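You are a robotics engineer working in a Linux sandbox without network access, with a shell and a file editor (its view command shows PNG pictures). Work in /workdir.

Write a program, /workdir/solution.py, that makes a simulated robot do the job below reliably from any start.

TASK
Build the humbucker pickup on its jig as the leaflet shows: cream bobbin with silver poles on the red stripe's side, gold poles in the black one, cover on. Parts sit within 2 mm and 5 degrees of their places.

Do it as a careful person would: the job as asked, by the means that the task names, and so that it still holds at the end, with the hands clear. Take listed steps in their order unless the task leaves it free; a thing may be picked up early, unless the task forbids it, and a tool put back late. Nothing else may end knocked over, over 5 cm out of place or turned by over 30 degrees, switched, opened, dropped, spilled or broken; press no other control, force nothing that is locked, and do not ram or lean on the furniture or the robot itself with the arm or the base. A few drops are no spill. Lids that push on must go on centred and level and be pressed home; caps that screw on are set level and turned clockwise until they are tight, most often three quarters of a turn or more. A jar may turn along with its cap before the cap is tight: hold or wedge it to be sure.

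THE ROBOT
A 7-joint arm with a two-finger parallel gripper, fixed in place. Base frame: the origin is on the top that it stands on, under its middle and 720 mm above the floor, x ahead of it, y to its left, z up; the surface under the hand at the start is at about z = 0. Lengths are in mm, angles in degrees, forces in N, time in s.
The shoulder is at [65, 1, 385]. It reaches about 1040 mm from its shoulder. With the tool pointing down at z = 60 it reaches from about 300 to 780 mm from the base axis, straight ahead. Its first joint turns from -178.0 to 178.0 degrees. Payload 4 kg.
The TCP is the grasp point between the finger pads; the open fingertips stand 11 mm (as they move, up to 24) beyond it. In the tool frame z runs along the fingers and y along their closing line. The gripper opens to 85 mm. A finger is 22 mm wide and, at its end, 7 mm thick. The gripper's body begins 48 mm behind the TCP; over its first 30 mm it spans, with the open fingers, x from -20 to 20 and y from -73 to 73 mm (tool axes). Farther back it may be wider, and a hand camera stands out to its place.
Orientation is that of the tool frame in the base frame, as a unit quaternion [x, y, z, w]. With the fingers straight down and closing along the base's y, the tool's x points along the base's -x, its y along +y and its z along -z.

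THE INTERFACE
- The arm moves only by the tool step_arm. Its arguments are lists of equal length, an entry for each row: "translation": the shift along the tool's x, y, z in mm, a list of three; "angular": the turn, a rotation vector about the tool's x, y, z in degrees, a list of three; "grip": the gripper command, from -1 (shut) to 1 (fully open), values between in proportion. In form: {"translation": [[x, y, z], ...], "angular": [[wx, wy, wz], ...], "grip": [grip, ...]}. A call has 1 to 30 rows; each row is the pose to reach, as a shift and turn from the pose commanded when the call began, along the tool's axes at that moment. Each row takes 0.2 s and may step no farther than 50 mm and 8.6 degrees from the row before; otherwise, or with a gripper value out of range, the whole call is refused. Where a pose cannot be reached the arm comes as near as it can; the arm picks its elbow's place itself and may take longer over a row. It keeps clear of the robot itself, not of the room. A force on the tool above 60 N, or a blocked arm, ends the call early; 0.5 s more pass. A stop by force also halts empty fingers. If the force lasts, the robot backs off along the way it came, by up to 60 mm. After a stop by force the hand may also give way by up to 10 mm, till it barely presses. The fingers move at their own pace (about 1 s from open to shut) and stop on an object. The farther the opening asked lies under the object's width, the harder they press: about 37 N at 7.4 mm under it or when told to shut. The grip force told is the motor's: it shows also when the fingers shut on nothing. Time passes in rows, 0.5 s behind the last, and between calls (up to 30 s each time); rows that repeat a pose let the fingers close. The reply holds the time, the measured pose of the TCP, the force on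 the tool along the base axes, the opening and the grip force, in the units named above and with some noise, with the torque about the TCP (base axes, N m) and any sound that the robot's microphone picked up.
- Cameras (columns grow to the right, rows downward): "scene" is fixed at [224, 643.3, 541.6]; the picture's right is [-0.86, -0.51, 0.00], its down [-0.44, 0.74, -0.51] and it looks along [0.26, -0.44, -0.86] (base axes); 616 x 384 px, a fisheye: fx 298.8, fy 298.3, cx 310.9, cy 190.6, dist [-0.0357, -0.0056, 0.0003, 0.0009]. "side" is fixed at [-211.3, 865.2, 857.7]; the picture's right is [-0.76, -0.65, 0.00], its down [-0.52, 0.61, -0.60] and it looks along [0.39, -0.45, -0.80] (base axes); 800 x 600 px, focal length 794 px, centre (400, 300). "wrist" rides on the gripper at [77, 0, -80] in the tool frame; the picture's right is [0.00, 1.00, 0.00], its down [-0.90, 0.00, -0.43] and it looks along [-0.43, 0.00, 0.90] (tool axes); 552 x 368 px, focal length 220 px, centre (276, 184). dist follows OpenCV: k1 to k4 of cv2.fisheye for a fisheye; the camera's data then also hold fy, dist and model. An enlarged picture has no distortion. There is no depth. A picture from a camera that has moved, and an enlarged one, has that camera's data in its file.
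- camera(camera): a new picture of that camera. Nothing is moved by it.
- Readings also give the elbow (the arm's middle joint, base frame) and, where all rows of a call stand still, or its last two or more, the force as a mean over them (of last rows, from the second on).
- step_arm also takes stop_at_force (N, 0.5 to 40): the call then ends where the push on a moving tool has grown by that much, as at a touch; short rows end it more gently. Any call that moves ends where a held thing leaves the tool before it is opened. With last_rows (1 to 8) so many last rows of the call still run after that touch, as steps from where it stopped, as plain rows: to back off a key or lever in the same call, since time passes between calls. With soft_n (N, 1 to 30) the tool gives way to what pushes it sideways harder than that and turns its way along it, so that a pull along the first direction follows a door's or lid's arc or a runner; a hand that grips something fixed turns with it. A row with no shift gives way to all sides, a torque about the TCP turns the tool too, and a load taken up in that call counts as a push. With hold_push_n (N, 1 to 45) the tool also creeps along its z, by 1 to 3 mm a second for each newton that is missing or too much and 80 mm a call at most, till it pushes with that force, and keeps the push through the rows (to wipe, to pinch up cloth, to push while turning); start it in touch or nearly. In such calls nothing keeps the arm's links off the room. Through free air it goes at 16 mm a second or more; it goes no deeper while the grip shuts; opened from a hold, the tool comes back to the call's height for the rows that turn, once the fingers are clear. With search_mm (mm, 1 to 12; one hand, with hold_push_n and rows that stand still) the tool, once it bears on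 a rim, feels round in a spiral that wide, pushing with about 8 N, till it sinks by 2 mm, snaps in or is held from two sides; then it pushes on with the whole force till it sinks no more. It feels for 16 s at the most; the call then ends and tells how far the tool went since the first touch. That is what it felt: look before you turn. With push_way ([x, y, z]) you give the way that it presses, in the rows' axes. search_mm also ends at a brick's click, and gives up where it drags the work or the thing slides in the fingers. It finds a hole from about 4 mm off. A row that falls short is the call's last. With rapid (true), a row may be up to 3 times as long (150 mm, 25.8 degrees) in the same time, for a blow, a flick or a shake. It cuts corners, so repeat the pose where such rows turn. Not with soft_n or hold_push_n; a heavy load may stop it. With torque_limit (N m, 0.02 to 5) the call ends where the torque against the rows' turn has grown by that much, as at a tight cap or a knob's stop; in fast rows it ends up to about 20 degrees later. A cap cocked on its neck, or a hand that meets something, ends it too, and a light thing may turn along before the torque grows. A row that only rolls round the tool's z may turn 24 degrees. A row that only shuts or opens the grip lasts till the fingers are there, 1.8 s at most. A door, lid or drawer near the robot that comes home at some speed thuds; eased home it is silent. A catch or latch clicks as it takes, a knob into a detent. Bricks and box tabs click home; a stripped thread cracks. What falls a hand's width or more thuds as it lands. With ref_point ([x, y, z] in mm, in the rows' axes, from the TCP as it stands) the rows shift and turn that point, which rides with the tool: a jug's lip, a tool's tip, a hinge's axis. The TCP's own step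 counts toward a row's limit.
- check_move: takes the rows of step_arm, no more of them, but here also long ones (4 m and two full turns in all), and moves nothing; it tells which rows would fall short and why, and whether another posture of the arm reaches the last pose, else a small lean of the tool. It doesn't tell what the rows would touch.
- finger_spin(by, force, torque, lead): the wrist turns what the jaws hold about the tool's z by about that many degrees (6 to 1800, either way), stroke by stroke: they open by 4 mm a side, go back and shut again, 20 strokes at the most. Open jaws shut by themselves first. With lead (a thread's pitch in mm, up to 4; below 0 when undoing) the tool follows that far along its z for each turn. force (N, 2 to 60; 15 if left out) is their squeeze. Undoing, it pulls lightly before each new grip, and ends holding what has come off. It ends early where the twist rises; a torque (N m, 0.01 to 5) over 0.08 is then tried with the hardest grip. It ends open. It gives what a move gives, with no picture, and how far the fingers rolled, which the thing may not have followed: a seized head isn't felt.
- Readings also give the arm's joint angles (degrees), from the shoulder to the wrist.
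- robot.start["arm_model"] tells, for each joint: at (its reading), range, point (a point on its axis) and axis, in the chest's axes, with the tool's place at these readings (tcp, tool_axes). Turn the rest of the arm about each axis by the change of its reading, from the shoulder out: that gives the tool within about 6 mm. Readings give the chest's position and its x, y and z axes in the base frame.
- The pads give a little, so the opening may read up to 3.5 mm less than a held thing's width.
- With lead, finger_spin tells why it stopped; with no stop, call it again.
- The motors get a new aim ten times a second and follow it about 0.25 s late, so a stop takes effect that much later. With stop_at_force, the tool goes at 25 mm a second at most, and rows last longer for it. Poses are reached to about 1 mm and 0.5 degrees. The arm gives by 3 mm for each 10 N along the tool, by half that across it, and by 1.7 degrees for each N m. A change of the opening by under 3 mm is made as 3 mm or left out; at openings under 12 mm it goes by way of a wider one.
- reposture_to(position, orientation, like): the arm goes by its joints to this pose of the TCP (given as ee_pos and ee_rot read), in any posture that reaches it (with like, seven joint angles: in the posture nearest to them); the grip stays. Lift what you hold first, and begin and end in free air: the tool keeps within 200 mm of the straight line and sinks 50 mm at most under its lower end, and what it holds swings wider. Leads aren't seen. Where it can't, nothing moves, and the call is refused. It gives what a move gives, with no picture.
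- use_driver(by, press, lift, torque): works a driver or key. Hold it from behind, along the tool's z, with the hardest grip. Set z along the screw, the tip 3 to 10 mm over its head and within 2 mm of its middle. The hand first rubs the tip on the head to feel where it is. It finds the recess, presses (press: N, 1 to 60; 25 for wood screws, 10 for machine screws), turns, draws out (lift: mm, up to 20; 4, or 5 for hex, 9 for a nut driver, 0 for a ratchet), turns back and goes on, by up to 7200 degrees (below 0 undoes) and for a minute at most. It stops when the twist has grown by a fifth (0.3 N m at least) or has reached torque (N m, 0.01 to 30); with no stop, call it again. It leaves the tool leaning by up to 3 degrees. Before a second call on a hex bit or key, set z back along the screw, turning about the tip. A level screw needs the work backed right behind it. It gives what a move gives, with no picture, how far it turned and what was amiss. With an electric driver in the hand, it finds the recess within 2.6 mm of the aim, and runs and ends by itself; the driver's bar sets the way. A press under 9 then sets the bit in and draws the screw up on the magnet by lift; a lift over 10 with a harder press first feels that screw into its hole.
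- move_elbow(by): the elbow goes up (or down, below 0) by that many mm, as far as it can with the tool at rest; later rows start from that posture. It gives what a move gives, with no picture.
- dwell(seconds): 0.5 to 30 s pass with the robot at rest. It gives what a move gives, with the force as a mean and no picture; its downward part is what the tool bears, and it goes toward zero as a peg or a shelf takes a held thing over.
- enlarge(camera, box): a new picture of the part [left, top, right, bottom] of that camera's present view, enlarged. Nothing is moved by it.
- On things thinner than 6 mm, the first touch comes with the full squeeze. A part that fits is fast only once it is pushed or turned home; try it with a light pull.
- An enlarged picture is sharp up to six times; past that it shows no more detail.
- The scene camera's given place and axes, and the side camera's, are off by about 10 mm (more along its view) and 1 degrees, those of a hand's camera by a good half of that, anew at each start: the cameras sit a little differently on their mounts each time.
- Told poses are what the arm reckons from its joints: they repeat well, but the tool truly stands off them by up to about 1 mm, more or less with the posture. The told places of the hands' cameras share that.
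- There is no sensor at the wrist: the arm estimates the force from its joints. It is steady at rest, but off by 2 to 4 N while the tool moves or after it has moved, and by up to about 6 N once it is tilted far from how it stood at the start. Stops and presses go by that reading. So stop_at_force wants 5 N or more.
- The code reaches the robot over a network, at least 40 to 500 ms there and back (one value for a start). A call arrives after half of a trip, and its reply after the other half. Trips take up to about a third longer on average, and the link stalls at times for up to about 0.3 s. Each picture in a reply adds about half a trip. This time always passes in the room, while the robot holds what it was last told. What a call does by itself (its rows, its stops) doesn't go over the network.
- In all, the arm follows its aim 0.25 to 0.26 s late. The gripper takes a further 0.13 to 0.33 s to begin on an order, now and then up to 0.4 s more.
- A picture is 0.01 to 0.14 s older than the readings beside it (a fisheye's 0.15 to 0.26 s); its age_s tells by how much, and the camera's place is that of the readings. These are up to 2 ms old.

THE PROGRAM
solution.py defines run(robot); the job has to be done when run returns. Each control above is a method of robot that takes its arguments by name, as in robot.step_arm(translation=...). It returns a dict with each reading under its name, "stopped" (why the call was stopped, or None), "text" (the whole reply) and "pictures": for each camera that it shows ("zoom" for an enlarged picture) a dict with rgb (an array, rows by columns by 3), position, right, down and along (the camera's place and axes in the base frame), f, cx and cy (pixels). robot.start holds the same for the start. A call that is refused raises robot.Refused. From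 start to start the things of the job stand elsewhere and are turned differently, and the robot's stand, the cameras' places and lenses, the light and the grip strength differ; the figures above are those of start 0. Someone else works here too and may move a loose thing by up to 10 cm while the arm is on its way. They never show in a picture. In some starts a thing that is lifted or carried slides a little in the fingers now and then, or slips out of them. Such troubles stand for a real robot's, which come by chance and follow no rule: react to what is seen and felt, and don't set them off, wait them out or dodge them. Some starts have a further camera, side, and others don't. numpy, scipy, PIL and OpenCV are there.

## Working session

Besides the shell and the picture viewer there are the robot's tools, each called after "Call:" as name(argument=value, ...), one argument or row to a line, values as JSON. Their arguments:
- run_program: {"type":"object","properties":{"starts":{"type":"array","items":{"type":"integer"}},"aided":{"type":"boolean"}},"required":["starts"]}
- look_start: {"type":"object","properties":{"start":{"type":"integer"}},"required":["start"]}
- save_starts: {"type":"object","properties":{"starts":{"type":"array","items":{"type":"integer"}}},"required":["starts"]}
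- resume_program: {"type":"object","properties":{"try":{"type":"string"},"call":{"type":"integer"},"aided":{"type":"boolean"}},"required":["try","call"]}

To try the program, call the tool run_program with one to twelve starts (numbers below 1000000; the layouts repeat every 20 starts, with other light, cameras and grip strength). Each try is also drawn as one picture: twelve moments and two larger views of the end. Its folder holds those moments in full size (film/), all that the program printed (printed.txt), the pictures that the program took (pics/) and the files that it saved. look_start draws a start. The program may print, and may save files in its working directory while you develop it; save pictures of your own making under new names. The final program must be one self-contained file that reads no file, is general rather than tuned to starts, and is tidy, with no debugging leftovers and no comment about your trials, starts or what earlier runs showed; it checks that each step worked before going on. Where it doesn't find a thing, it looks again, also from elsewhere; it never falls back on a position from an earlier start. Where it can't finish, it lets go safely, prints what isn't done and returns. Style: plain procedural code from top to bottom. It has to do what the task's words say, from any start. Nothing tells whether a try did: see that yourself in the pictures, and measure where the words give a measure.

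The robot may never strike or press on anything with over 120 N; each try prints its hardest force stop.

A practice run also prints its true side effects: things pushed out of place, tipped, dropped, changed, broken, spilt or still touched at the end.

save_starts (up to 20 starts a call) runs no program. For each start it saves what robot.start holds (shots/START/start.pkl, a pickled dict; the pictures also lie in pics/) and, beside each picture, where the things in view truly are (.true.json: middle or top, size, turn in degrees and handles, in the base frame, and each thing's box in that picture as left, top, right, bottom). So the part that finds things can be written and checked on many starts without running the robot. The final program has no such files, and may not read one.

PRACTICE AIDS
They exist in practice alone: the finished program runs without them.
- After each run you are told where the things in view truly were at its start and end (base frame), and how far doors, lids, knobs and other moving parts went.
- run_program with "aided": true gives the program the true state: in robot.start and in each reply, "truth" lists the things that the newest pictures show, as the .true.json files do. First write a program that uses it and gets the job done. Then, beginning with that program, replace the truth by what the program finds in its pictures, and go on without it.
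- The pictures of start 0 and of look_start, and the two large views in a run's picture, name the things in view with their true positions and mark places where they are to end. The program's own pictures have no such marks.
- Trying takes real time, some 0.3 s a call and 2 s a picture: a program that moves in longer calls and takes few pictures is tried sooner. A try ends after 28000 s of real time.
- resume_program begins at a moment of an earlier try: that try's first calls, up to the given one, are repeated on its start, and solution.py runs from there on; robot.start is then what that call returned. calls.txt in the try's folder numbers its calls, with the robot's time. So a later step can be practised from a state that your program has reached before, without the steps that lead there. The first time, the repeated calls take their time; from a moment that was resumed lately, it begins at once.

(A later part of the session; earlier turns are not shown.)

Call:
run_program(
  starts=[13,19,5],
  aided=true,
)

```text
start 13: the program ran to its end; ended at 81 s after 79 calls; force stops 0; side effects: none; picture: runs/008_start13/film.png
truly, at the start (base frame, mm): brass baseplate middle [645.0, -120.0, 25.0], turned 0.0 degrees; wound cream bobbin middle [707.0, -3.0, 16.0], turned -31.0 degrees; wound black bobbin middle [601.0, 27.0, 16.0], turned -172.0 degrees; silver pole piece middle [257.0, -229.0, 10.0], turned 11.0 degrees; silver pole piece middle [274.0, -54.0, 19.0], turned 23.0 degrees; silver pole piece middle [323.0, -91.0, 23.0], turned 0.0 degrees; silver pole piece middle [631.0, -184.0, 10.0], turned -92.0 degrees; gold pole piece middle [251.0, -91.0, 23.0], turned 0.0 degrees; gold pole piece middle [224.0, 2.0, 19.0],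 turned -145.0 degrees; gold pole piece middle [392.0, -145.0, 19.0], turned -63.0 degrees; gold pole piece middle [473.0, -137.0, 19.0], turned 177.0 degrees; black pickup cover middle [305.0, -5.0, 17.0], turned 0.0 degrees; pickup jig middle [480.0, -70.0, 24.0], turned 0.0 degrees; pickup parts board middle [480.0, -60.0, 9.0], turned 0.0 degrees
truly, at the end (base frame, mm): brass baseplate middle [645.0, -120.0, 25.0], turned 0.0 degrees; wound cream bobbin middle [707.0, -3.0, 16.0], turned -31.0 degrees; wound black bobbin middle [601.0, 27.0, 16.0], turned -171.0 degrees; silver pole piece middle [257.0, -229.0, 10.0], turned 11.0 degrees; silver pole piece middle [274.0, -54.0, 19.0], turned 23.0 degrees; silver pole piece middle [323.0, -91.0, 23.0], turned 0.0 degrees; silver pole piece middle [631.0, -184.0, 10.0], turned -92.0 degrees; gold pole piece middle [251.0, -91.0, 23.0], turned 0.0 degrees; gold pole piece middle [224.0, 2.0, 19.0], turned -144.0 degrees; gold pole piece middle [392.0, -145.0, 19.0], turned -63.0 degrees; gold pole piece middle [473.0, -137.0, 19.0], turned 177.0 degrees; black pickup cover middle [305.0, -5.0, 17.0], turned 0.0 degrees; blue flannel middle [901.0, 80.0, 17.0], its own corners [[828.0, 50.0, 1.0], [928.0, 6.0, 2.0], [997.0, 103.0, 7.0], [821.0, 154.0, 3.0]], 30% lying open; pickup leaflet middle [548.0, 168.0, 133.0], turned 0.0 degrees; pickup jig middle [480.0, -70.0, 24.0], turned 0.0 degrees; pickup parts board middle [480.0, -60.0, 9.0], turned 0.0 degrees

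start 19: the program ran to its end; ended at 103 s after 78 calls; force stops 0; side effects: none; picture: runs/008_start19/film.png
truly, at the start (base frame, mm): brass baseplate middle [53.0, -237.0, 25.0], turned 135.0 degrees; wound cream bobbin middle [7.0, -283.0, 16.0], turned 135.0 degrees; wound black bobbin middle [-93.0, -322.0, 15.0], turned 163.0 degrees; silver pole piece middle [412.0, -440.0, 10.0], turned 151.0 degrees; silver pole piece middle [269.0, -531.0, 19.0], turned 111.0 degrees; silver pole piece middle [234.0, -336.0, 10.0], turned 8.0 degrees; silver pole piece middle [156.0, -267.0, 5.0], turned -41.0 degrees; gold pole piece middle [216.0, -540.0, 19.0], turned 70.0 degrees; gold pole piece middle [278.0, -607.0, 19.0], turned -94.0 degrees; gold pole piece middle [177.0, -238.0, 10.0], turned 96.0 degrees; gold pole piece middle [253.0, -366.0, 10.0], turned 93.0 degrees; black pickup cover middle [30.0, -439.0, 17.0], turned 160.0 degrees; pickup leaflet middle [-76.0, -562.0, 133.0], turned 133.0 degrees; pickup jig middle [134.0, -389.0, 24.0], turned 135.0 degrees; pickup parts board middle [127.0, -396.0, 9.0], turned 135.0 degrees
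truly, at the end (base frame, mm): brass baseplate middle [53.0, -237.0, 25.0], turned 135.0 degrees; wound cream bobbin middle [7.0, -283.0, 16.0], turned 135.0 degrees; wound black bobbin middle [-93.0, -322.0, 15.0], turned 163.0 degrees; silver pole piece middle [412.0, -440.0, 10.0], turned 151.0 degrees; silver pole piece middle [269.0, -531.0, 19.0], turned 111.0 degrees; silver pole piece middle [234.0, -336.0, 10.0], turned 8.0 degrees; silver pole piece middle [156.0, -267.0, 5.0], turned -41.0 degrees; gold pole piece middle [216.0, -540.0, 19.0], turned 70.0 degrees; gold pole piece middle [278.0, -607.0, 19.0], turned -94.0 degrees; gold pole piece middle [177.0, -238.0, 10.0], turned 96.0 degrees; gold pole piece middle [253.0, -366.0, 10.0], turned 93.0 degrees; black pickup cover middle [30.0, -439.0, 17.0], turned 160.0 degrees; blue flannel middle [-269.0, -197.0, 17.0], its own corners [[-197.0, -228.0, 1.0], [-237.0, -126.0, 2.0], [-354.0, -145.0, 7.0], [-265.0, -306.0, 3.0]], 30% lying open; pickup jig middle [134.0, -389.0, 24.0], turned 135.0 degrees; pickup parts board middle [127.0, -396.0, 9.0], turned 135.0 degrees; pickup leaflet middle [-76.0, -562.0, 133.0], turned 133.0 degrees

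start 5: the program ran to its end; ended at 77 s after 76 calls; force stops 0; side effects: none; picture: runs/008_start5/film.png
truly, at the start (base frame, mm): brass baseplate middle [130.0, 305.0, 25.0], turned -90.0 degrees; wound cream bobbin middle [206.0, 245.0, 16.0], turned -98.0 degrees; wound black bobbin middle [303.0, 353.0, 11.0], turned -86.0 degrees; silver pole piece middle [22.0, 703.0, 10.0], turned -174.0 degrees; silver pole piece middle [241.0, 722.0, 19.0], turned -139.0 degrees; silver pole piece middle [186.0, 603.0, 19.0], turned -26.0 degrees; silver pole piece middle [114.0, 427.0, 19.0], turned -41.0 degrees; gold pole piece middle [199.0, 687.0, 19.0], turned 35.0 degrees; gold pole piece middle [64.0, 667.0, 5.0], turned 87.0 degrees; gold pole piece middle [65.0, 595.0, 5.0], turned 91.0 degrees; gold pole piece middle [94.0, 491.0, 19.0], turned 43.0 degrees; black pickup cover middle [271.0, 610.0, 17.0], turned -84.0 degrees; pickup jig middle [180.0, 470.0, 24.0], turned -90.0 degrees; pickup parts board middle [190.0, 470.0, 9.0], turned -90.0 degrees
truly, at the end (base frame, mm): brass baseplate middle [130.0, 305.0, 25.0], turned -90.0 degrees; wound cream bobbin middle [206.0, 245.0, 16.0], turned -98.0 degrees; wound black bobbin middle [303.0, 353.0, 11.0], turned -86.0 degrees; silver pole piece middle [22.0, 703.0, 10.0], turned -174.0 degrees; silver pole piece middle [241.0, 722.0, 19.0], turned -139.0 degrees; silver pole piece middle [186.0, 603.0, 19.0], turned -26.0 degrees; silver pole piece middle [114.0, 427.0, 19.0], turned -41.0 degrees; gold pole piece middle [199.0, 687.0, 19.0], turned 35.0 degrees; gold pole piece middle [64.0, 667.0, 5.0], turned 87.0 degrees; gold pole piece middle [65.0, 595.0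, 5.0], turned 91.0 degrees; gold pole piece middle [94.0, 491.0, 19.0], turned 43.0 degrees; black pickup cover middle [271.0, 610.0, 17.0], turned -84.0 degrees; blue flannel middle [330.0, 49.0, 17.0], its own corners [[300.0, 122.0, 1.0], [256.0, 22.0, 2.0], [353.0, -47.0, 7.0], [404.0, 129.0, 3.0]], 30% lying open; pickup jig middle [180.0, 470.0, 24.0], turned -90.0 degrees; pickup parts board middle [190.0, 470.0, 9.0], turned -90.0 degrees; pickup leaflet middle [450.0, 491.0, 133.0], turned -92.0 degrees
```

```bash
cd /workdir; for R in $(ls -d runs/* | tail -3); do echo $R; grep -v -E "^   (send|snap)" $R/log.txt | cut -c1-330; done; cut -c1-170 $R/log.txt | head -24
```

```text
runs/008_start13
   CHECK [482.5 -17.5 320. ] yaw 90.0 tilt 0.0 would fall short: row 13, 14, 15, 16, 17, 18, 19 (row 13: joint 6, 7 at its end (1 is at the shoulder); short by 4.0 mm and 100.0 degrees; another posture of the arm reaches the last pose)
   CHECK [402.6 -13.2 320. ] yaw 90.0 tilt 0.0 would fall short: row 13, 14, 15, 16, 17, 18, 19 (row 13: joint 6, 7 at its end (1 is at the shoulder); short by 4.0 mm and 90.0 degrees; another posture of the arm reaches the last pose)
   CHECK [562.4 -21.8 320. ] yaw 90.0 tilt 0.0 would fall short: row 13, 14, 15, 16, 17, 18, 19 (row 13: joint 6, 7 at its end (1 is at the shoulder); short by 5.0 mm and 109.0 degrees; another posture of the arm reaches the last pose)
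station [478.9 -71.2   0. ] yaw -0.0 tilt 0.0 [-0.5  9.8  0. ] yaw -0.1 tilt 0.0 [ 65.3 143.1   0. ] yaw -0.6 tilt 0.0 mount [ 2.38 -3.67  5.84  0.16 -0.04 -0.03] cpu 4.426769213 support [0.98, 0.99, 0.98, 0.99, 0.95]
height -1.2000000000000028
runs/008_start19
station [ 134.  -389.3    0. ] yaw 134.8 tilt 0.0 [ 0.3 10.4  0. ] yaw -0.0 tilt 0.0 [ 17.9 177.7   0. ] yaw -2.0 tilt 0.0 mount [-5.52 -2.83  6.82 -0.03 -0.8   0.1 ] cpu 4.320421754 support [0.98, 0.98, 0.99, 0.99, 0.99]
height -0.29999999999999005
runs/008_start5
station [180.1 469.2   0. ] yaw -89.6 tilt 0.0 [-0.3 10.4  0. ] yaw 0.1 tilt 0.0 [-31.  175.4   0. ] yaw -1.9 tilt 0.0 mount [ 2.67 -1.66 -5.67  0.62  0.16  0.04] cpu 4.665748581 support [0.97, 0.98, 0.98, 0.98, 0.98]
height -0.7999999999999972
   send n2 t1.0 [ 45.  457.2 320. ] yaw 180.0 tilt 0.1 err [-0.2 -0.6 -0.2] F[-1.0, 0.6, -1.1] w85.2 q[86, 25, -9, 91, 4, 64, 85]  
   send n25 t10.2 [237.5 466.7 320. ] yaw 2.0 tilt 0.0 err [ 0.5  0.8 -0.4] F[-3.0, 0.1, 0.9] w85.2 q[90, 32, 35, 83, -19, 70, -51]  
   send n1 t10.9 [237.6 466.9 319.9] yaw 2.0 tilt 0.1 err [ 0.2  0.6 -0.1] F[-3.1, 0.1, 0.9] w85.2 q[91, 32, 35, 83, -19, 70, -51]  
   snap [ 0.15  0.23 -0.02  0.06  0.03 -0.05] 299.8
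   send n8 t14.0 [141.2 486.8 180.7] yaw -23.3 tilt 0.0 err [-0.3 -0.   0.2] F[-0.3, 0.2, 2.6] w85.2 q[103, 44, 37, 96, -32, 52, -77]  
   send n1 t14.8 [141.2 486.8 180.7] yaw -23.3 tilt 0.0 err [-0.1 -0.   0.5] F[-0.3, 0.1, 2.6] w85.2 q[103, 44, 37, 96, -32, 52, -77]  
   snap [ 0.3   0.12  0.23 -0.02  0.02 -0.01] 446.7
   send n10 t17.6 [145.7 483.4 125.2] yaw 36.7 tilt 0.0 err [0.2 0.5 0. ] F[-2.2, -0.4, 0.7] w85.2 q[91, 46, 18, 97, -21, 40, -26]  
   send n1 t18.4 [145.7 483.5 125.2] yaw 36.6 tilt 0.0 err [0.1 0.6 0.2] F[-2.2, -0.5, 0.7] w85.2 q[91, 46, 18, 97, -21, 40, -26]  
   snap [-0.04  0.56  0.26 -0.09 -0.03 -0.08] 353.5
   send n14 t22.1 [200.3 470.4 125.2] yaw 116.7 tilt 0.0 err [-0.4  0.4  0. ] F[-2.1, -0.5, 0.8] w85.2 q[71, 45, -3, 97, 4, 38, 40]  
   send n1 t22.8 [200.3 470.5 125.2] yaw 116.7 tilt 0.0 err [-0.5  0.4  0. ] F[-1.9, -0.7, 0.8] w85.2 q[71, 45, -3, 97, 4, 38, 40]  
   snap [-0.58  0.24  0.12 -0.02 -0.01 -0.03] 330.3
   send n10 t25.7 [215.8 470.9 125.2] yaw 176.7 tilt 0.0 err [-0.  -0.4  0.3] F[-0.4, 0.2, 0.6] w85.2 q[59, 48, -20, 96, 23, 41, 86]  
   send n1 t26.5 [215.8 470.9 125.2] yaw 176.7 tilt 0.1 err [-0.  -0.3  0.5] F[-0.3, 0.3, 0.5] w85.2 q[59, 47, -20, 96, 23, 41, 86]  
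   snap [-0.34  0.01  0.24  0.06 -0.09 -0.08] 468.1
station [180.1 469.2   0. ] yaw -89.6 tilt 0.0 [-0.3 10.4  0. ] yaw 0.1 tilt 0.0 [-31.  175.4   0. ] yaw -1.9 tilt 0.0 mount [ 2.67 -1.66 -5.67  0.62  0.16  0.04] cpu 4.6
   send n4 t29.9 [215.8 470.8 125.3] yaw 176.7 tilt 0.1 err [-0.  -0.2  0.3] F[-0.4, 0.3, 0.5] w0.0 q[59, 48, -20, 96, 23, 41, 86]  
   send n16 t33.7 [180.1 469.2  67.5] yaw 75.6 tilt 0.0 err [-0.1 -0.4 -0.3] F[-0.8, -0.2, 0.3] w0.0 q[80, 51, 7, 99, -10, 30, 9]  
   send n20 t37.5 [180.1 469.2  45.5] yaw 75.6 tilt 0.0 err [-0.1  0.4  7.2] F[-1.1, -1.8, 1.1] w0.0 q[80, 53, 6, 99, -10, 29, 9] {'stop_at_force': 5} stopped in row 16: 
   send n4 t38.9 [180.1 469.2  87.5] yaw 75.6 tilt 0.0 err [ 0.2 -0.8  0. ] F[-0.5, -0.2, 0.1] w0.0 q[80, 49, 7, 99, -9, 33, 8]  
height -0.7999999999999972
   send n4 t41.4 [180.2 468.8  87.5] yaw 75.7 tilt 0.1 err [ 0.2 -0.4 -0.3] F[-0.4, -0.1, 0.0] w85.2 q[80, 49, 7, 99, -9, 33, 8]  
   send n16 t47.0 [ 44.4 350.9 185. ] yaw 0.4 tilt 0.0 err [0.6 0.1 0.9] F[0.0, 0.7, 0.2] w85.2 q[88, 26, -5, 122, 4, 32, -96]  
```

```bash
cd /workdir && ls && wc -l src/* && cat build.sh
```

```text
build.sh
dev_common.py
dev_survey.py
lay.py
lib.py
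m1.py
m2.py
m3.py
meas.py
mont.py
mv.py
mv2.py
pics
runs
shots
solution.py
src
start0
t1.py
x1.npy
   96 src/1_geometry.py
   98 src/2_outlines.py
  236 src/3_vision.py
   96 src/4_room.py
  205 src/5_motion.py
  137 src/6_station.py
  868 total
#!/bin/bash
# build.sh [dev files...]: solution.py = src/* + dev files; lib.py = src/* alone
cd /workdir; cat src/*.py | python3 -c "import sys;print(sys.stdin.read().rstrip())" > lib.py; cat lib.py "$@" > solution.py; python3 -c "import solution"
```

```bash
cd /workdir && cat src/1_geometry.py src/2_outlines.py src/3_vision.py
```

```text
"""Builds the humbucker pickup on its jig: baseplate, bobbins, silver poles, gold poles, cover.

Lengths are in mm and angles in degrees. A pose is a 4 x 4 matrix in the base frame. A part's
frame lies in the middle of its top face, with x along its length and z up out of that face.
Things are found by fitting their outlines to the edges in the hand camera's pictures.
"""
from itertools import product
from types import SimpleNamespace

import cv2
import numpy as np
from numpy.linalg import inv, norm
from scipy.spatial.transform import Rotation

# ---------------------------------------------------------------- the kit

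SIZE = {"plate": (89.0, 45.8, 3.1), "bobbin": (86.4, 21.0, 14.2),
        "pole": (9.5, 9.5, 19.1), "cover": (91.0, 48.3, 16.0)}
HOLES_X = (-28.8, -9.6, 9.6, 28.8)
ROW_Y, PIN_X, EAR_X = 11.15, 39.15, 51.25
BOARD_TOP, RACK_TOP, RACK_FLOOR, JIG_BASE, JIG_TOP = 9.0, 18.0, 13.0, 20.2, 29.3
RACK_AT, RISER_AT, JIG_AT = (-175, -52), (165, -60), (0, -10)
RACK_HOLES = [(RACK_AT[0] + x, RACK_AT[1] + y) for x in (-54, -18, 18, 54) for y in (-21, 21)]
LEAFLET_WIDTH, LEAFLET_HEIGHT, LEAFLET_LEAN = 420, 265, 20

# The leaflet's steps: name, shape, and the place of the top face in the jig's frame (stripe at -y).
STEPS = ([("baseplate", "plate", (0, 0, 32.4)),
          ("cream bobbin", "bobbin", (0, -ROW_Y, 46.6)),
          ("black bobbin", "bobbin", (0, ROW_Y, 46.6))]
         + [("silver pole", "pole", (x, -ROW_Y, 51.5)) for x in HOLES_X]
         + [("gold pole", "pole", (x, ROW_Y, 51.5)) for x in HOLES_X]
         + [("cover", "cover", (0, 0, 48.6))])

# ---------------------------------------------------------------- the robot

SHOULDER = np.array([60.0, 0.0, 385.0])
WRIST_TO_TCP = 310.0
CAMERA_AT = np.array([77.0, 0.0, -80.0])
FULL_OPENING = 85.0


class Trouble(Exception):
    """A step did not go as planned."""


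# ---------------------------------------------------------------- poses

def shift(x=0.0, y=0.0, z=0.0):
    pose = np.eye(4)
    pose[:3, 3] = x, y, z
    return pose


def turn(x=0.0, y=0.0, z=0.0):
    """The pose that turns by this rotation vector."""
    pose = np.eye(4)
    pose[:3, :3] = cv2.Rodrigues(np.radians([x, y, z], dtype=float))[0]
    return pose


def from_vector(vector):
    return shift(*vector[:3]) @ turn(*vector[3:6])


def to_vector(pose):
    return np.r_[pose[:3, 3], Rotation.from_matrix(pose[:3, :3]).as_rotvec(degrees=True)]


def apply(pose, points):
    return np.asarray(points, float) @ pose[:3, :3].T + pose[:3, 3]


def wrap(angle):
    return (angle + 180) % 360 - 180


def yaw_of(pose):
    return np.degrees(np.arctan2(pose[1, 0], pose[0, 0]))


def tilt_of(pose):
    """The angle between the pose's z axis and the vertical, either way up."""
    return np.degrees(np.arccos(min(1.0, abs(pose[2, 2]))))


def pointing_down(point, yaw):
    return shift(*point) @ turn(z=yaw) @ turn(x=180)


def align(source, target):
    """The least turn that takes one unit vector to another."""
    axis = np.cross(source, target)
    angle = np.degrees(np.arctan2(norm(axis), np.dot(source, target)))
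    return turn(*(axis / max(norm(axis), 1e-9) * angle))


# ---------------------------------------------------------------- outlines
# An outline has a row for each sample of an edge: its point and its direction.

def segment(start, end, count):
    start, end = np.array(start, float), np.array(end, float)
    along = (np.arange(count) + 0.5)[:, None] / count
    return np.c_[start + along * (end - start), np.tile((end - start) / norm(end - start), (count, 1))]


def arc(x, y, z, radius, count, first=0, last=360):
    angle = np.radians(first + (np.arange(count) + 0.5) / count * (last - first))
    cos, sin = np.cos(angle), np.sin(angle)
    return np.c_[x + radius * cos, y + radius * sin, np.full(count, z), -sin, cos, np.zeros(count)]


def rectangle(x, y, z, length, width, corner, spacing):
    a, b = length / 2, width / 2
    sides = [((corner - a, -b), (a - corner, -b)), ((a, corner - b), (a, b - corner)),
             ((a - corner, b), (corner - a, b)), ((-a, b - corner), (-a, corner - b))]
    return np.vstack([segment((x + p[0], y + p[1], z), (x + q[0], y + q[1], z),
                              max(3, int(norm(np.subtract(p, q)) / spacing))) for p, q in sides])


def faces_eye(rim, eye):
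    """How squarely the upright wall under each sample of an anticlockwise rim faces the eye."""
    return (eye[0] - rim[:, 0]) * rim[:, 4] - (eye[1] - rim[:, 1]) * rim[:, 3]


def silhouette(rim, depth, eye):
    """A block's outline against its background: where a wall is in view, it is the wall's foot."""
    rim = rim.copy()
    rim[faces_eye(rim, eye) > 0, 2] -= depth
    return rim


JIG_RIM = rectangle(0, 0, JIG_BASE - 0.3, 150, 90, 4, 5)
JIG_STRIPE = rectangle(0, -37.1, JIG_BASE, 91.0, 9.5, 1, 2.5)
JIG_PLATFORM = rectangle(0, 0, JIG_TOP, 115.5, 29.3, 2, 5)
BOARD_RIM = rectangle(0, 0, BOARD_TOP, 520, 200, 4, 12)
RACK_RIM = rectangle(*RACK_AT, RACK_TOP, 140.3, 75, 5, 6)
PLATE_RIM = np.vstack(
    [segment((-40 * s, -22.9 * s, 0), (40 * s, -22.9 * s, 0), 16) for s in (1, -1)]
    + [segment((44.5 * s, a * s, 0), (44.5 * s, (a + 12) * s, 0), 5) for s in (1, -1) for a in (-19, 7)]
    + [arc(EAR_X * s, 0, 0, 5.3, 10, -90 * s, 180 - 90 * s) for s in (1, -1)]
    + [segment((x, y, 0), (x - np.sign(y) * 5, y, 0), 3)
       for x, y in ((46, -5.3), (51, 5.3), (-51, -5.3), (-46, 5.3))])
PLATE_HOLES = np.vstack([arc(EAR_X * s, 0, 0, 2.3, 12) for s in (1, -1)])
BOBBIN_FACE = np.vstack(
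    [segment((-32.7 * s, -10.5 * s, 0), (32.7 * s, -10.5 * s, 0), 16) for s in (1, -1)]
    + [arc(32.7 * s, 0, 0, 10.5, 12, -90 * s, 180 - 90 * s) for s in (1, -1)]
    + [arc(PIN_X * s, 0, 0, 1.75, 8) for s in (1, -1)]
    + [arc(x, 0, 0, 4.9, 16) for x in HOLES_X])
COVER_RIM = rectangle(0, 0, 0, 91, 48.3, 4, 3.5)
COVER_HOLES = np.vstack([arc(x, y, 0, 5.2, 12) for x in HOLES_X for y in (-ROW_Y, ROW_Y)])
POLE_RADIUS, POLE_FACE, CHAMFER = 4.75, 4.05, 0.75
POLE_RING = arc(0, 0, 0, 1, 24)


def pole_outline(eye):
    """The edges of a chamfered cylinder that can be seen from the eye."""
    length = SIZE["pole"][2]
    outward = POLE_RING[:, :3]
    edges = []
    for end, up in ((0.0, 1.0), (-length, -1.0)):
        axis = np.array([0, 0, up])
        bevel = (outward + axis) / np.sqrt(2)
        for radius, z, face in ((POLE_FACE, end, axis), (POLE_RADIUS, end - up * CHAMFER, outward)):
            points = outward * radius + [0, 0, z]
            seen = np.maximum(((eye - points) * bevel).sum(1), ((eye - points) * face).sum(1)) > 0
            edges.append(np.c_[points, POLE_RING[:, 3:]][seen])
    spread = np.arccos(POLE_RADIUS / max(norm(eye[:2]), POLE_RADIUS))
    for side in (-1, 1):
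        angle = np.arctan2(eye[1], eye[0]) + side * spread
        x, y = POLE_RADIUS * np.cos(angle), POLE_RADIUS * np.sin(angle)
        edges.append(segment((x, y, -1), (x, y, 1 - length), 14))
    return np.vstack(edges)


def outline(shape, eye):
    """The edges to look for from this eye, both in the shape's own frame."""
    if shape == "pole":
        return pole_outline(eye)
    if shape == "bobbin":
        return BOBBIN_FACE
    if shape == "plate":
        return np.vstack([silhouette(PLATE_RIM, 2.8, eye), PLATE_HOLES])
    if shape == "cover":
        return np.vstack([silhouette(COVER_RIM, 15.7, eye), COVER_HOLES])
    if shape == "board":
        return np.vstack([BOARD_RIM, silhouette(RACK_RIM, RACK_TOP - BOARD_TOP, eye)])
    base = np.vstack([silhouette(JIG_RIM, JIG_BASE - BOARD_TOP - 0.5, eye), JIG_STRIPE])
    return np.vstack([base, JIG_PLATFORM]) if shape == "bare jig" else base


def transformed(pose, edges):
    return np.c_[apply(pose, edges[:, :3]), edges[:, 3:] @ pose[:3, :3].T]


# ---------------------------------------------------------------- pictures

def make_view(picture, mount=np.eye(4), tool=None, opening=None):
    """A picture with its camera's pose; mount corrects the told pose, tool places the fingers."""
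    told = shift(*picture["position"])
    axes = np.array([picture["right"], picture["down"], picture["along"]], float).T
    told[:3, :3] = Rotation.from_matrix(axes).as_matrix()
    rgb = np.asarray(picture["rgb"], np.float32)
    logs = np.log(cv2.GaussianBlur(rgb, (0, 0), 0.8) + 25)
    mixing = np.array([[0.33, 0.33, 0.33], [0.7, 0, -0.7], [-0.6, 1.2, -0.6]], np.float32)
    return SimpleNamespace(
        rgb=rgb, tones=logs @ mixing.T, told=told, pose=told @ mount, tool=tool, opening=opening,
        focal=np.array([picture["f"], picture.get("fy", picture["f"])]),
        centre=np.array([picture["cx"], picture["cy"]]) - 0.5,
        fisheye=picture["dist"] if picture.get("model") == "fisheye" else None)


def to_pixels(view, points):
    """Where points given in the camera's frame lie in the picture."""
    flat = points[..., :2] / np.maximum(points[..., 2:], 1.0)
    if view.fisheye is not None:
        radius = np.maximum(norm(flat, axis=-1, keepdims=True), 1e-9)
        angle = np.arctan(radius)
        flat = flat / radius * angle * np.polyval([*view.fisheye[::-1], 1], angle ** 2)
    return view.centre + view.focal * flat


def sample(image, pixels, border=cv2.BORDER_REPLICATE):
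    grid = np.clip(pixels, -1e4, 1e4).astype(np.float32).reshape(len(pixels), -1, 2)
    values = cv2.remap(image, grid, None, cv2.INTER_LINEAR, borderMode=border)
    return values.reshape(*pixels.shape[:-1], -1)


def tip_reach(opening):
    """How far the fingertips stand beyond the TCP."""
    return float(np.interp(opening, [10, 21, 46, 65, 85], [24.2, 24.0, 21.5, 17.7, 11.0]))


def finger_boxes(opening):
    """The fingers and the gripper's body, as pairs of corners in the tool's frame."""
    tip, y = tip_reach(opening), opening / 2
    one = [((-11, y, tip - 38), (11, y + 7, tip)),
           ((-11, y + 7, tip - 38), (11, y + 13, tip - 13)),
           ((-14, y, tip - 62), (14, y + 30, tip - 36))]
    other = [((low[0], -high[1], low[2]), (high[0], -low[1], high[2])) for low, high in one]
    return np.array(one + other + [((-20, -52 - y / 2, -80), (20, 52 + y / 2, -42))], float)


def in_sight(view, points):
    """Which of these points (base frame) lie in the picture and are not hidden by the hand."""
    pixels = to_pixels(view, apply(inv(view.pose), points))
    seen = ((pixels > 3) & (pixels < np.array(view.rgb.shape[1::-1]) - 4)).all(-1)
    if view.tool is not None:
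        eye = apply(inv(view.tool), view.pose[:3, 3])
        rays = apply(inv(view.tool), points) - eye
        rays[np.abs(rays) < 1e-6] = 1e-6
        for low, high in finger_boxes(view.opening):
            a, b = (low - 0.7 - eye) / rays, (high + 0.7 - eye) / rays
            seen &= np.maximum(np.minimum(a, b).max(-1), 0) > np.minimum(np.maximum(a, b).min(-1), 1)
    return seen


def colour_at(view, points):
    """The median colour of those of the points that are in sight, or None."""
    points = points[in_sight(view, points)]
    if len(points) < 3:
        return None
    return np.median(sample(view.rgb, to_pixels(view, apply(inv(view.pose), points))), axis=0)


# ---------------------------------------------------------------- fitting an outline

def visible_edges(view, shape, pose, hidden=None):
    """The shape's edges that this view can show, in the shape's frame."""
    eye = apply(inv(pose), view.pose[:3, 3])
    edges = outline(shape, eye)
    rays = edges[:, :3] - eye
    endwise = np.abs((rays * edges[:, 3:]).sum(1)) / norm(rays, axis=1) > 0.97
    points = apply(pose, edges[:, :3])
    keep = in_sight(view, points) & ~endwise
    if hidden is not None:
        keep &= ~hidden(view.pose[:3, 3], points)
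    return edges[keep]


def edge_profiles(view, edges, offsets):
    """The picture's contrast across each edge (camera frame) at these offsets in pixels."""
    pixels = to_pixels(view, edges[:, :3])
    along = to_pixels(view, edges[:, :3] + 0.01 * edges[:, 3:]) - pixels
    along /= np.maximum(norm(along, axis=1, keepdims=True), 1e-9)
    across = along[:, ::-1] * [1, -1]
    grid = pixels[:, None] + offsets[:, None] * across[:, None]

    def tones(sideways, lengthways):
        return sample(view.tones, grid + (sideways * across + lengthways * along)[:, None])

    a, b, c, d = tones(0.8, 1), tones(0.8, -1), tones(-0.8, 1), tones(-0.8, -1)
    contrast = (norm(a + b - c - d, axis=2) - 0.8 * norm(a + c - b - d, axis=2)) / 2
    return pixels, across, np.maximum(contrast, 0)


def strength(contrast):
    return contrast ** 2 / (contrast ** 2 + 0.03 ** 2)


def nearest_edges(view, edges, reach):
    """For each edge sample: the likeliest picture edge within reach, its normal and a weight."""
    span = max(1.5, reach * view.focal[0] / np.median(edges[:, 2]))
    offsets = np.linspace(-span, span, 2 * int(min(np.ceil(span * 1.5), 20)) + 1)
    pixels, across, contrast = edge_profiles(view, edges, offsets)
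    before, here, after = contrast[:, :-2], contrast[:, 1:-1], contrast[:, 2:]
    merit = np.sqrt(here) * (here >= before) * (here >= after) * np.exp(-(offsets[1:-1] / span) ** 2)
    best = np.arange(len(edges)), merit.argmax(1)
    bend = np.minimum(before[best] - 2 * here[best] + after[best], -1e-6)
    fraction = np.clip((before[best] - after[best]) / (2 * bend), -0.5, 0.5)
    found = offsets[1:-1][best[1]] + fraction * (offsets[1] - offsets[0])
    return pixels + found[:, None] * across, across, strength(here[best]) * (merit[best] > 0)


def solve(shape, views, placement, spread, reaches, hidden=None):
    """The parameters that lay the outline on the pictures' edges.

    placement(parameters, view) is the shape's pose in that camera's frame; spread tells how far
    from zero each parameter is expected to lie."""
    count = len(spread)
    parameters = np.zeros(count)
    stiffness = 1 / np.square(spread)
    for reach in reaches:
        errors, slopes, weights = [], [], []
        for view in views:
            seen_at = placement(parameters, view)
            edges = visible_edges(view, shape, view.pose @ seen_at, hidden)
            if len(edges) < 8:
                continue
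            targets, across, weight = nearest_edges(view, transformed(seen_at, edges), reach)
            poses = np.array([seen_at] + [placement(parameters + 0.01 * step, view) for step in np.eye(count)])
            points = edges[:, :3] @ poses[:, :3, :3].transpose(0, 2, 1) + poses[:, None, :3, 3]
            misses = ((to_pixels(view, points) - targets) * across).sum(2) * points[0, :, 2] / view.focal[0]
            errors.append(misses[0])
            slopes.append((misses[1:] - misses[0]).T / 0.01)
            weights.append(weight)
        if not errors:
            break
        errors, slopes, weights = np.concatenate(errors), np.vstack(slopes), np.concatenate(weights)
        change = np.zeros(count)
        for width in (reach, 0.7 * reach, 0.5 * reach, 0.5 * reach):
            trust = weights / (1 + ((errors + slopes @ change) / width) ** 2) ** 2 / (0.3 + 0.5 * reach) ** 2
            change = -np.linalg.solve(slopes.T @ (trust[:, None] * slopes) + np.diag(stiffness),
                                      slopes.T @ (trust * errors) + stiffness * parameters)
        parameters = parameters + change
    return parameters


def support(shape, pose, views, hidden=None):
    """How much of the outline the pictures bear out, from 0 to 1."""
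    scores = []
    for view in views:
        edges = visible_edges(view, shape, pose, hidden)
        if len(edges) < 0.35 * len(outline(shape, apply(inv(pose), view.pose[:3, 3]))):
            continue
        edges = transformed(inv(view.pose) @ pose, edges)
        slack = max(0.8, 0.25 * view.focal[0] / np.median(edges[:, 2]))
        scores.append(strength(edge_profiles(view, edges, np.array([-slack, 0, slack]))[2].max(1)).mean())
    return float(np.mean(scores)) if scores else 0.0


def fit(shape, guess, views, spread, reaches, frame=None, hidden=None):
    """The shape's pose near this guess, and its support.

    spread holds the expected shifts along and turns about the axes of frame (the guess's own)."""
    frame = guess if frame is None else frame
    local = inv(frame) @ guess
    spread = np.array(spread, float)
    free = np.eye(6)[:, spread > 0]
    frames = {id(view): inv(view.pose) @ frame for view in views}
    moved = solve(shape, views, lambda change, view: frames[id(view)] @ from_vector(free @ change) @ local,
                  spread[spread > 0], reaches, hidden)
    pose = frame @ from_vector(free @ moved) @ local
    return pose, support(shape, pose, views, hidden)


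# ---------------------------------------------------------------- searching a plane

def plan_grid(frame, half_size, step, z):
    """A level grid of points (base frame) round the origin of frame."""
    x, y = (np.arange(-int(half / step), int(half / step) + 1) * step for half in half_size)
    grid = apply(frame, np.stack([*np.meshgrid(x, y), np.zeros((len(y), len(x)))], axis=-1))
    grid[..., 2] = z
    return grid


def plan_view(view, image, grid):
    """The image as it would look from above if all of it lay at the grid's height."""
    local = apply(inv(view.pose), grid)
    ratio = norm(grid[0, 1] - grid[0, 0]) * view.focal[0] / max(np.median(local[..., 2]), 50)
    if ratio > 1.3:
        image = cv2.GaussianBlur(image, (0, 0), 0.4 * ratio)
    seen = cv2.resize(in_sight(view, grid[::4, ::4]).astype(np.float32), grid.shape[1::-1]) > 0.99
    return sample(image, to_pixels(view, local)), seen


def edge_field(view, grid):
    """Edge strength times the doubled direction of the gradient, as complex numbers on the grid."""
    tones, seen = plan_view(view, view.tones, grid)
    slope = (cv2.Sobel(tones, cv2.CV_32F, 1, 0) + 1j * cv2.Sobel(tones, cv2.CV_32F, 0, 1)) / 4
    field = (slope ** 2).sum(2)
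    return field / (np.abs(field) + 0.06 ** 2) * seen, seen


def match(field, edges, step, yaws):
    """For each grid point, the best agreement of the outline with the field, and the yaw for it."""
    radius = int(norm(edges[:, :2], axis=1).max() / step) + 2
    size = [cv2.getOptimalDFTSize(n + radius) for n in np.maximum(field.shape, radius + 2)]
    spectrum = np.fft.fft2(field.astype(np.complex64), size)
    best, best_yaw = np.full(field.shape, -1.0), np.zeros(field.shape)
    for yaw in yaws:
        turned = transformed(turn(z=yaw), edges)
        cells = np.round(-turned[:, :2] / step).astype(int)
        kernel = np.zeros(size, np.complex64)
        np.add.at(kernel, (cells[:, 1], cells[:, 0]), -(turned[:, 3] - 1j * turned[:, 4]) ** 2 / len(edges))
        score = np.fft.ifft2(spectrum * np.fft.fft2(kernel)).real[:field.shape[0], :field.shape[1]]
        best_yaw[score > best] = yaw
        best = np.maximum(best, score)
    return best, best_yaw


def peaks(score, spacing, least, most):
    """The highest grid points, at least spacing cells apart."""
    score, found = score.astype(np.float32), []
    while len(found) < most and score.max() > least:
        row, column = np.unravel_index(score.argmax(), score.shape)
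        found.append((row, column))
        cv2.circle(score, (int(column), int(row)), int(spacing), -1, -1)
    return found
```

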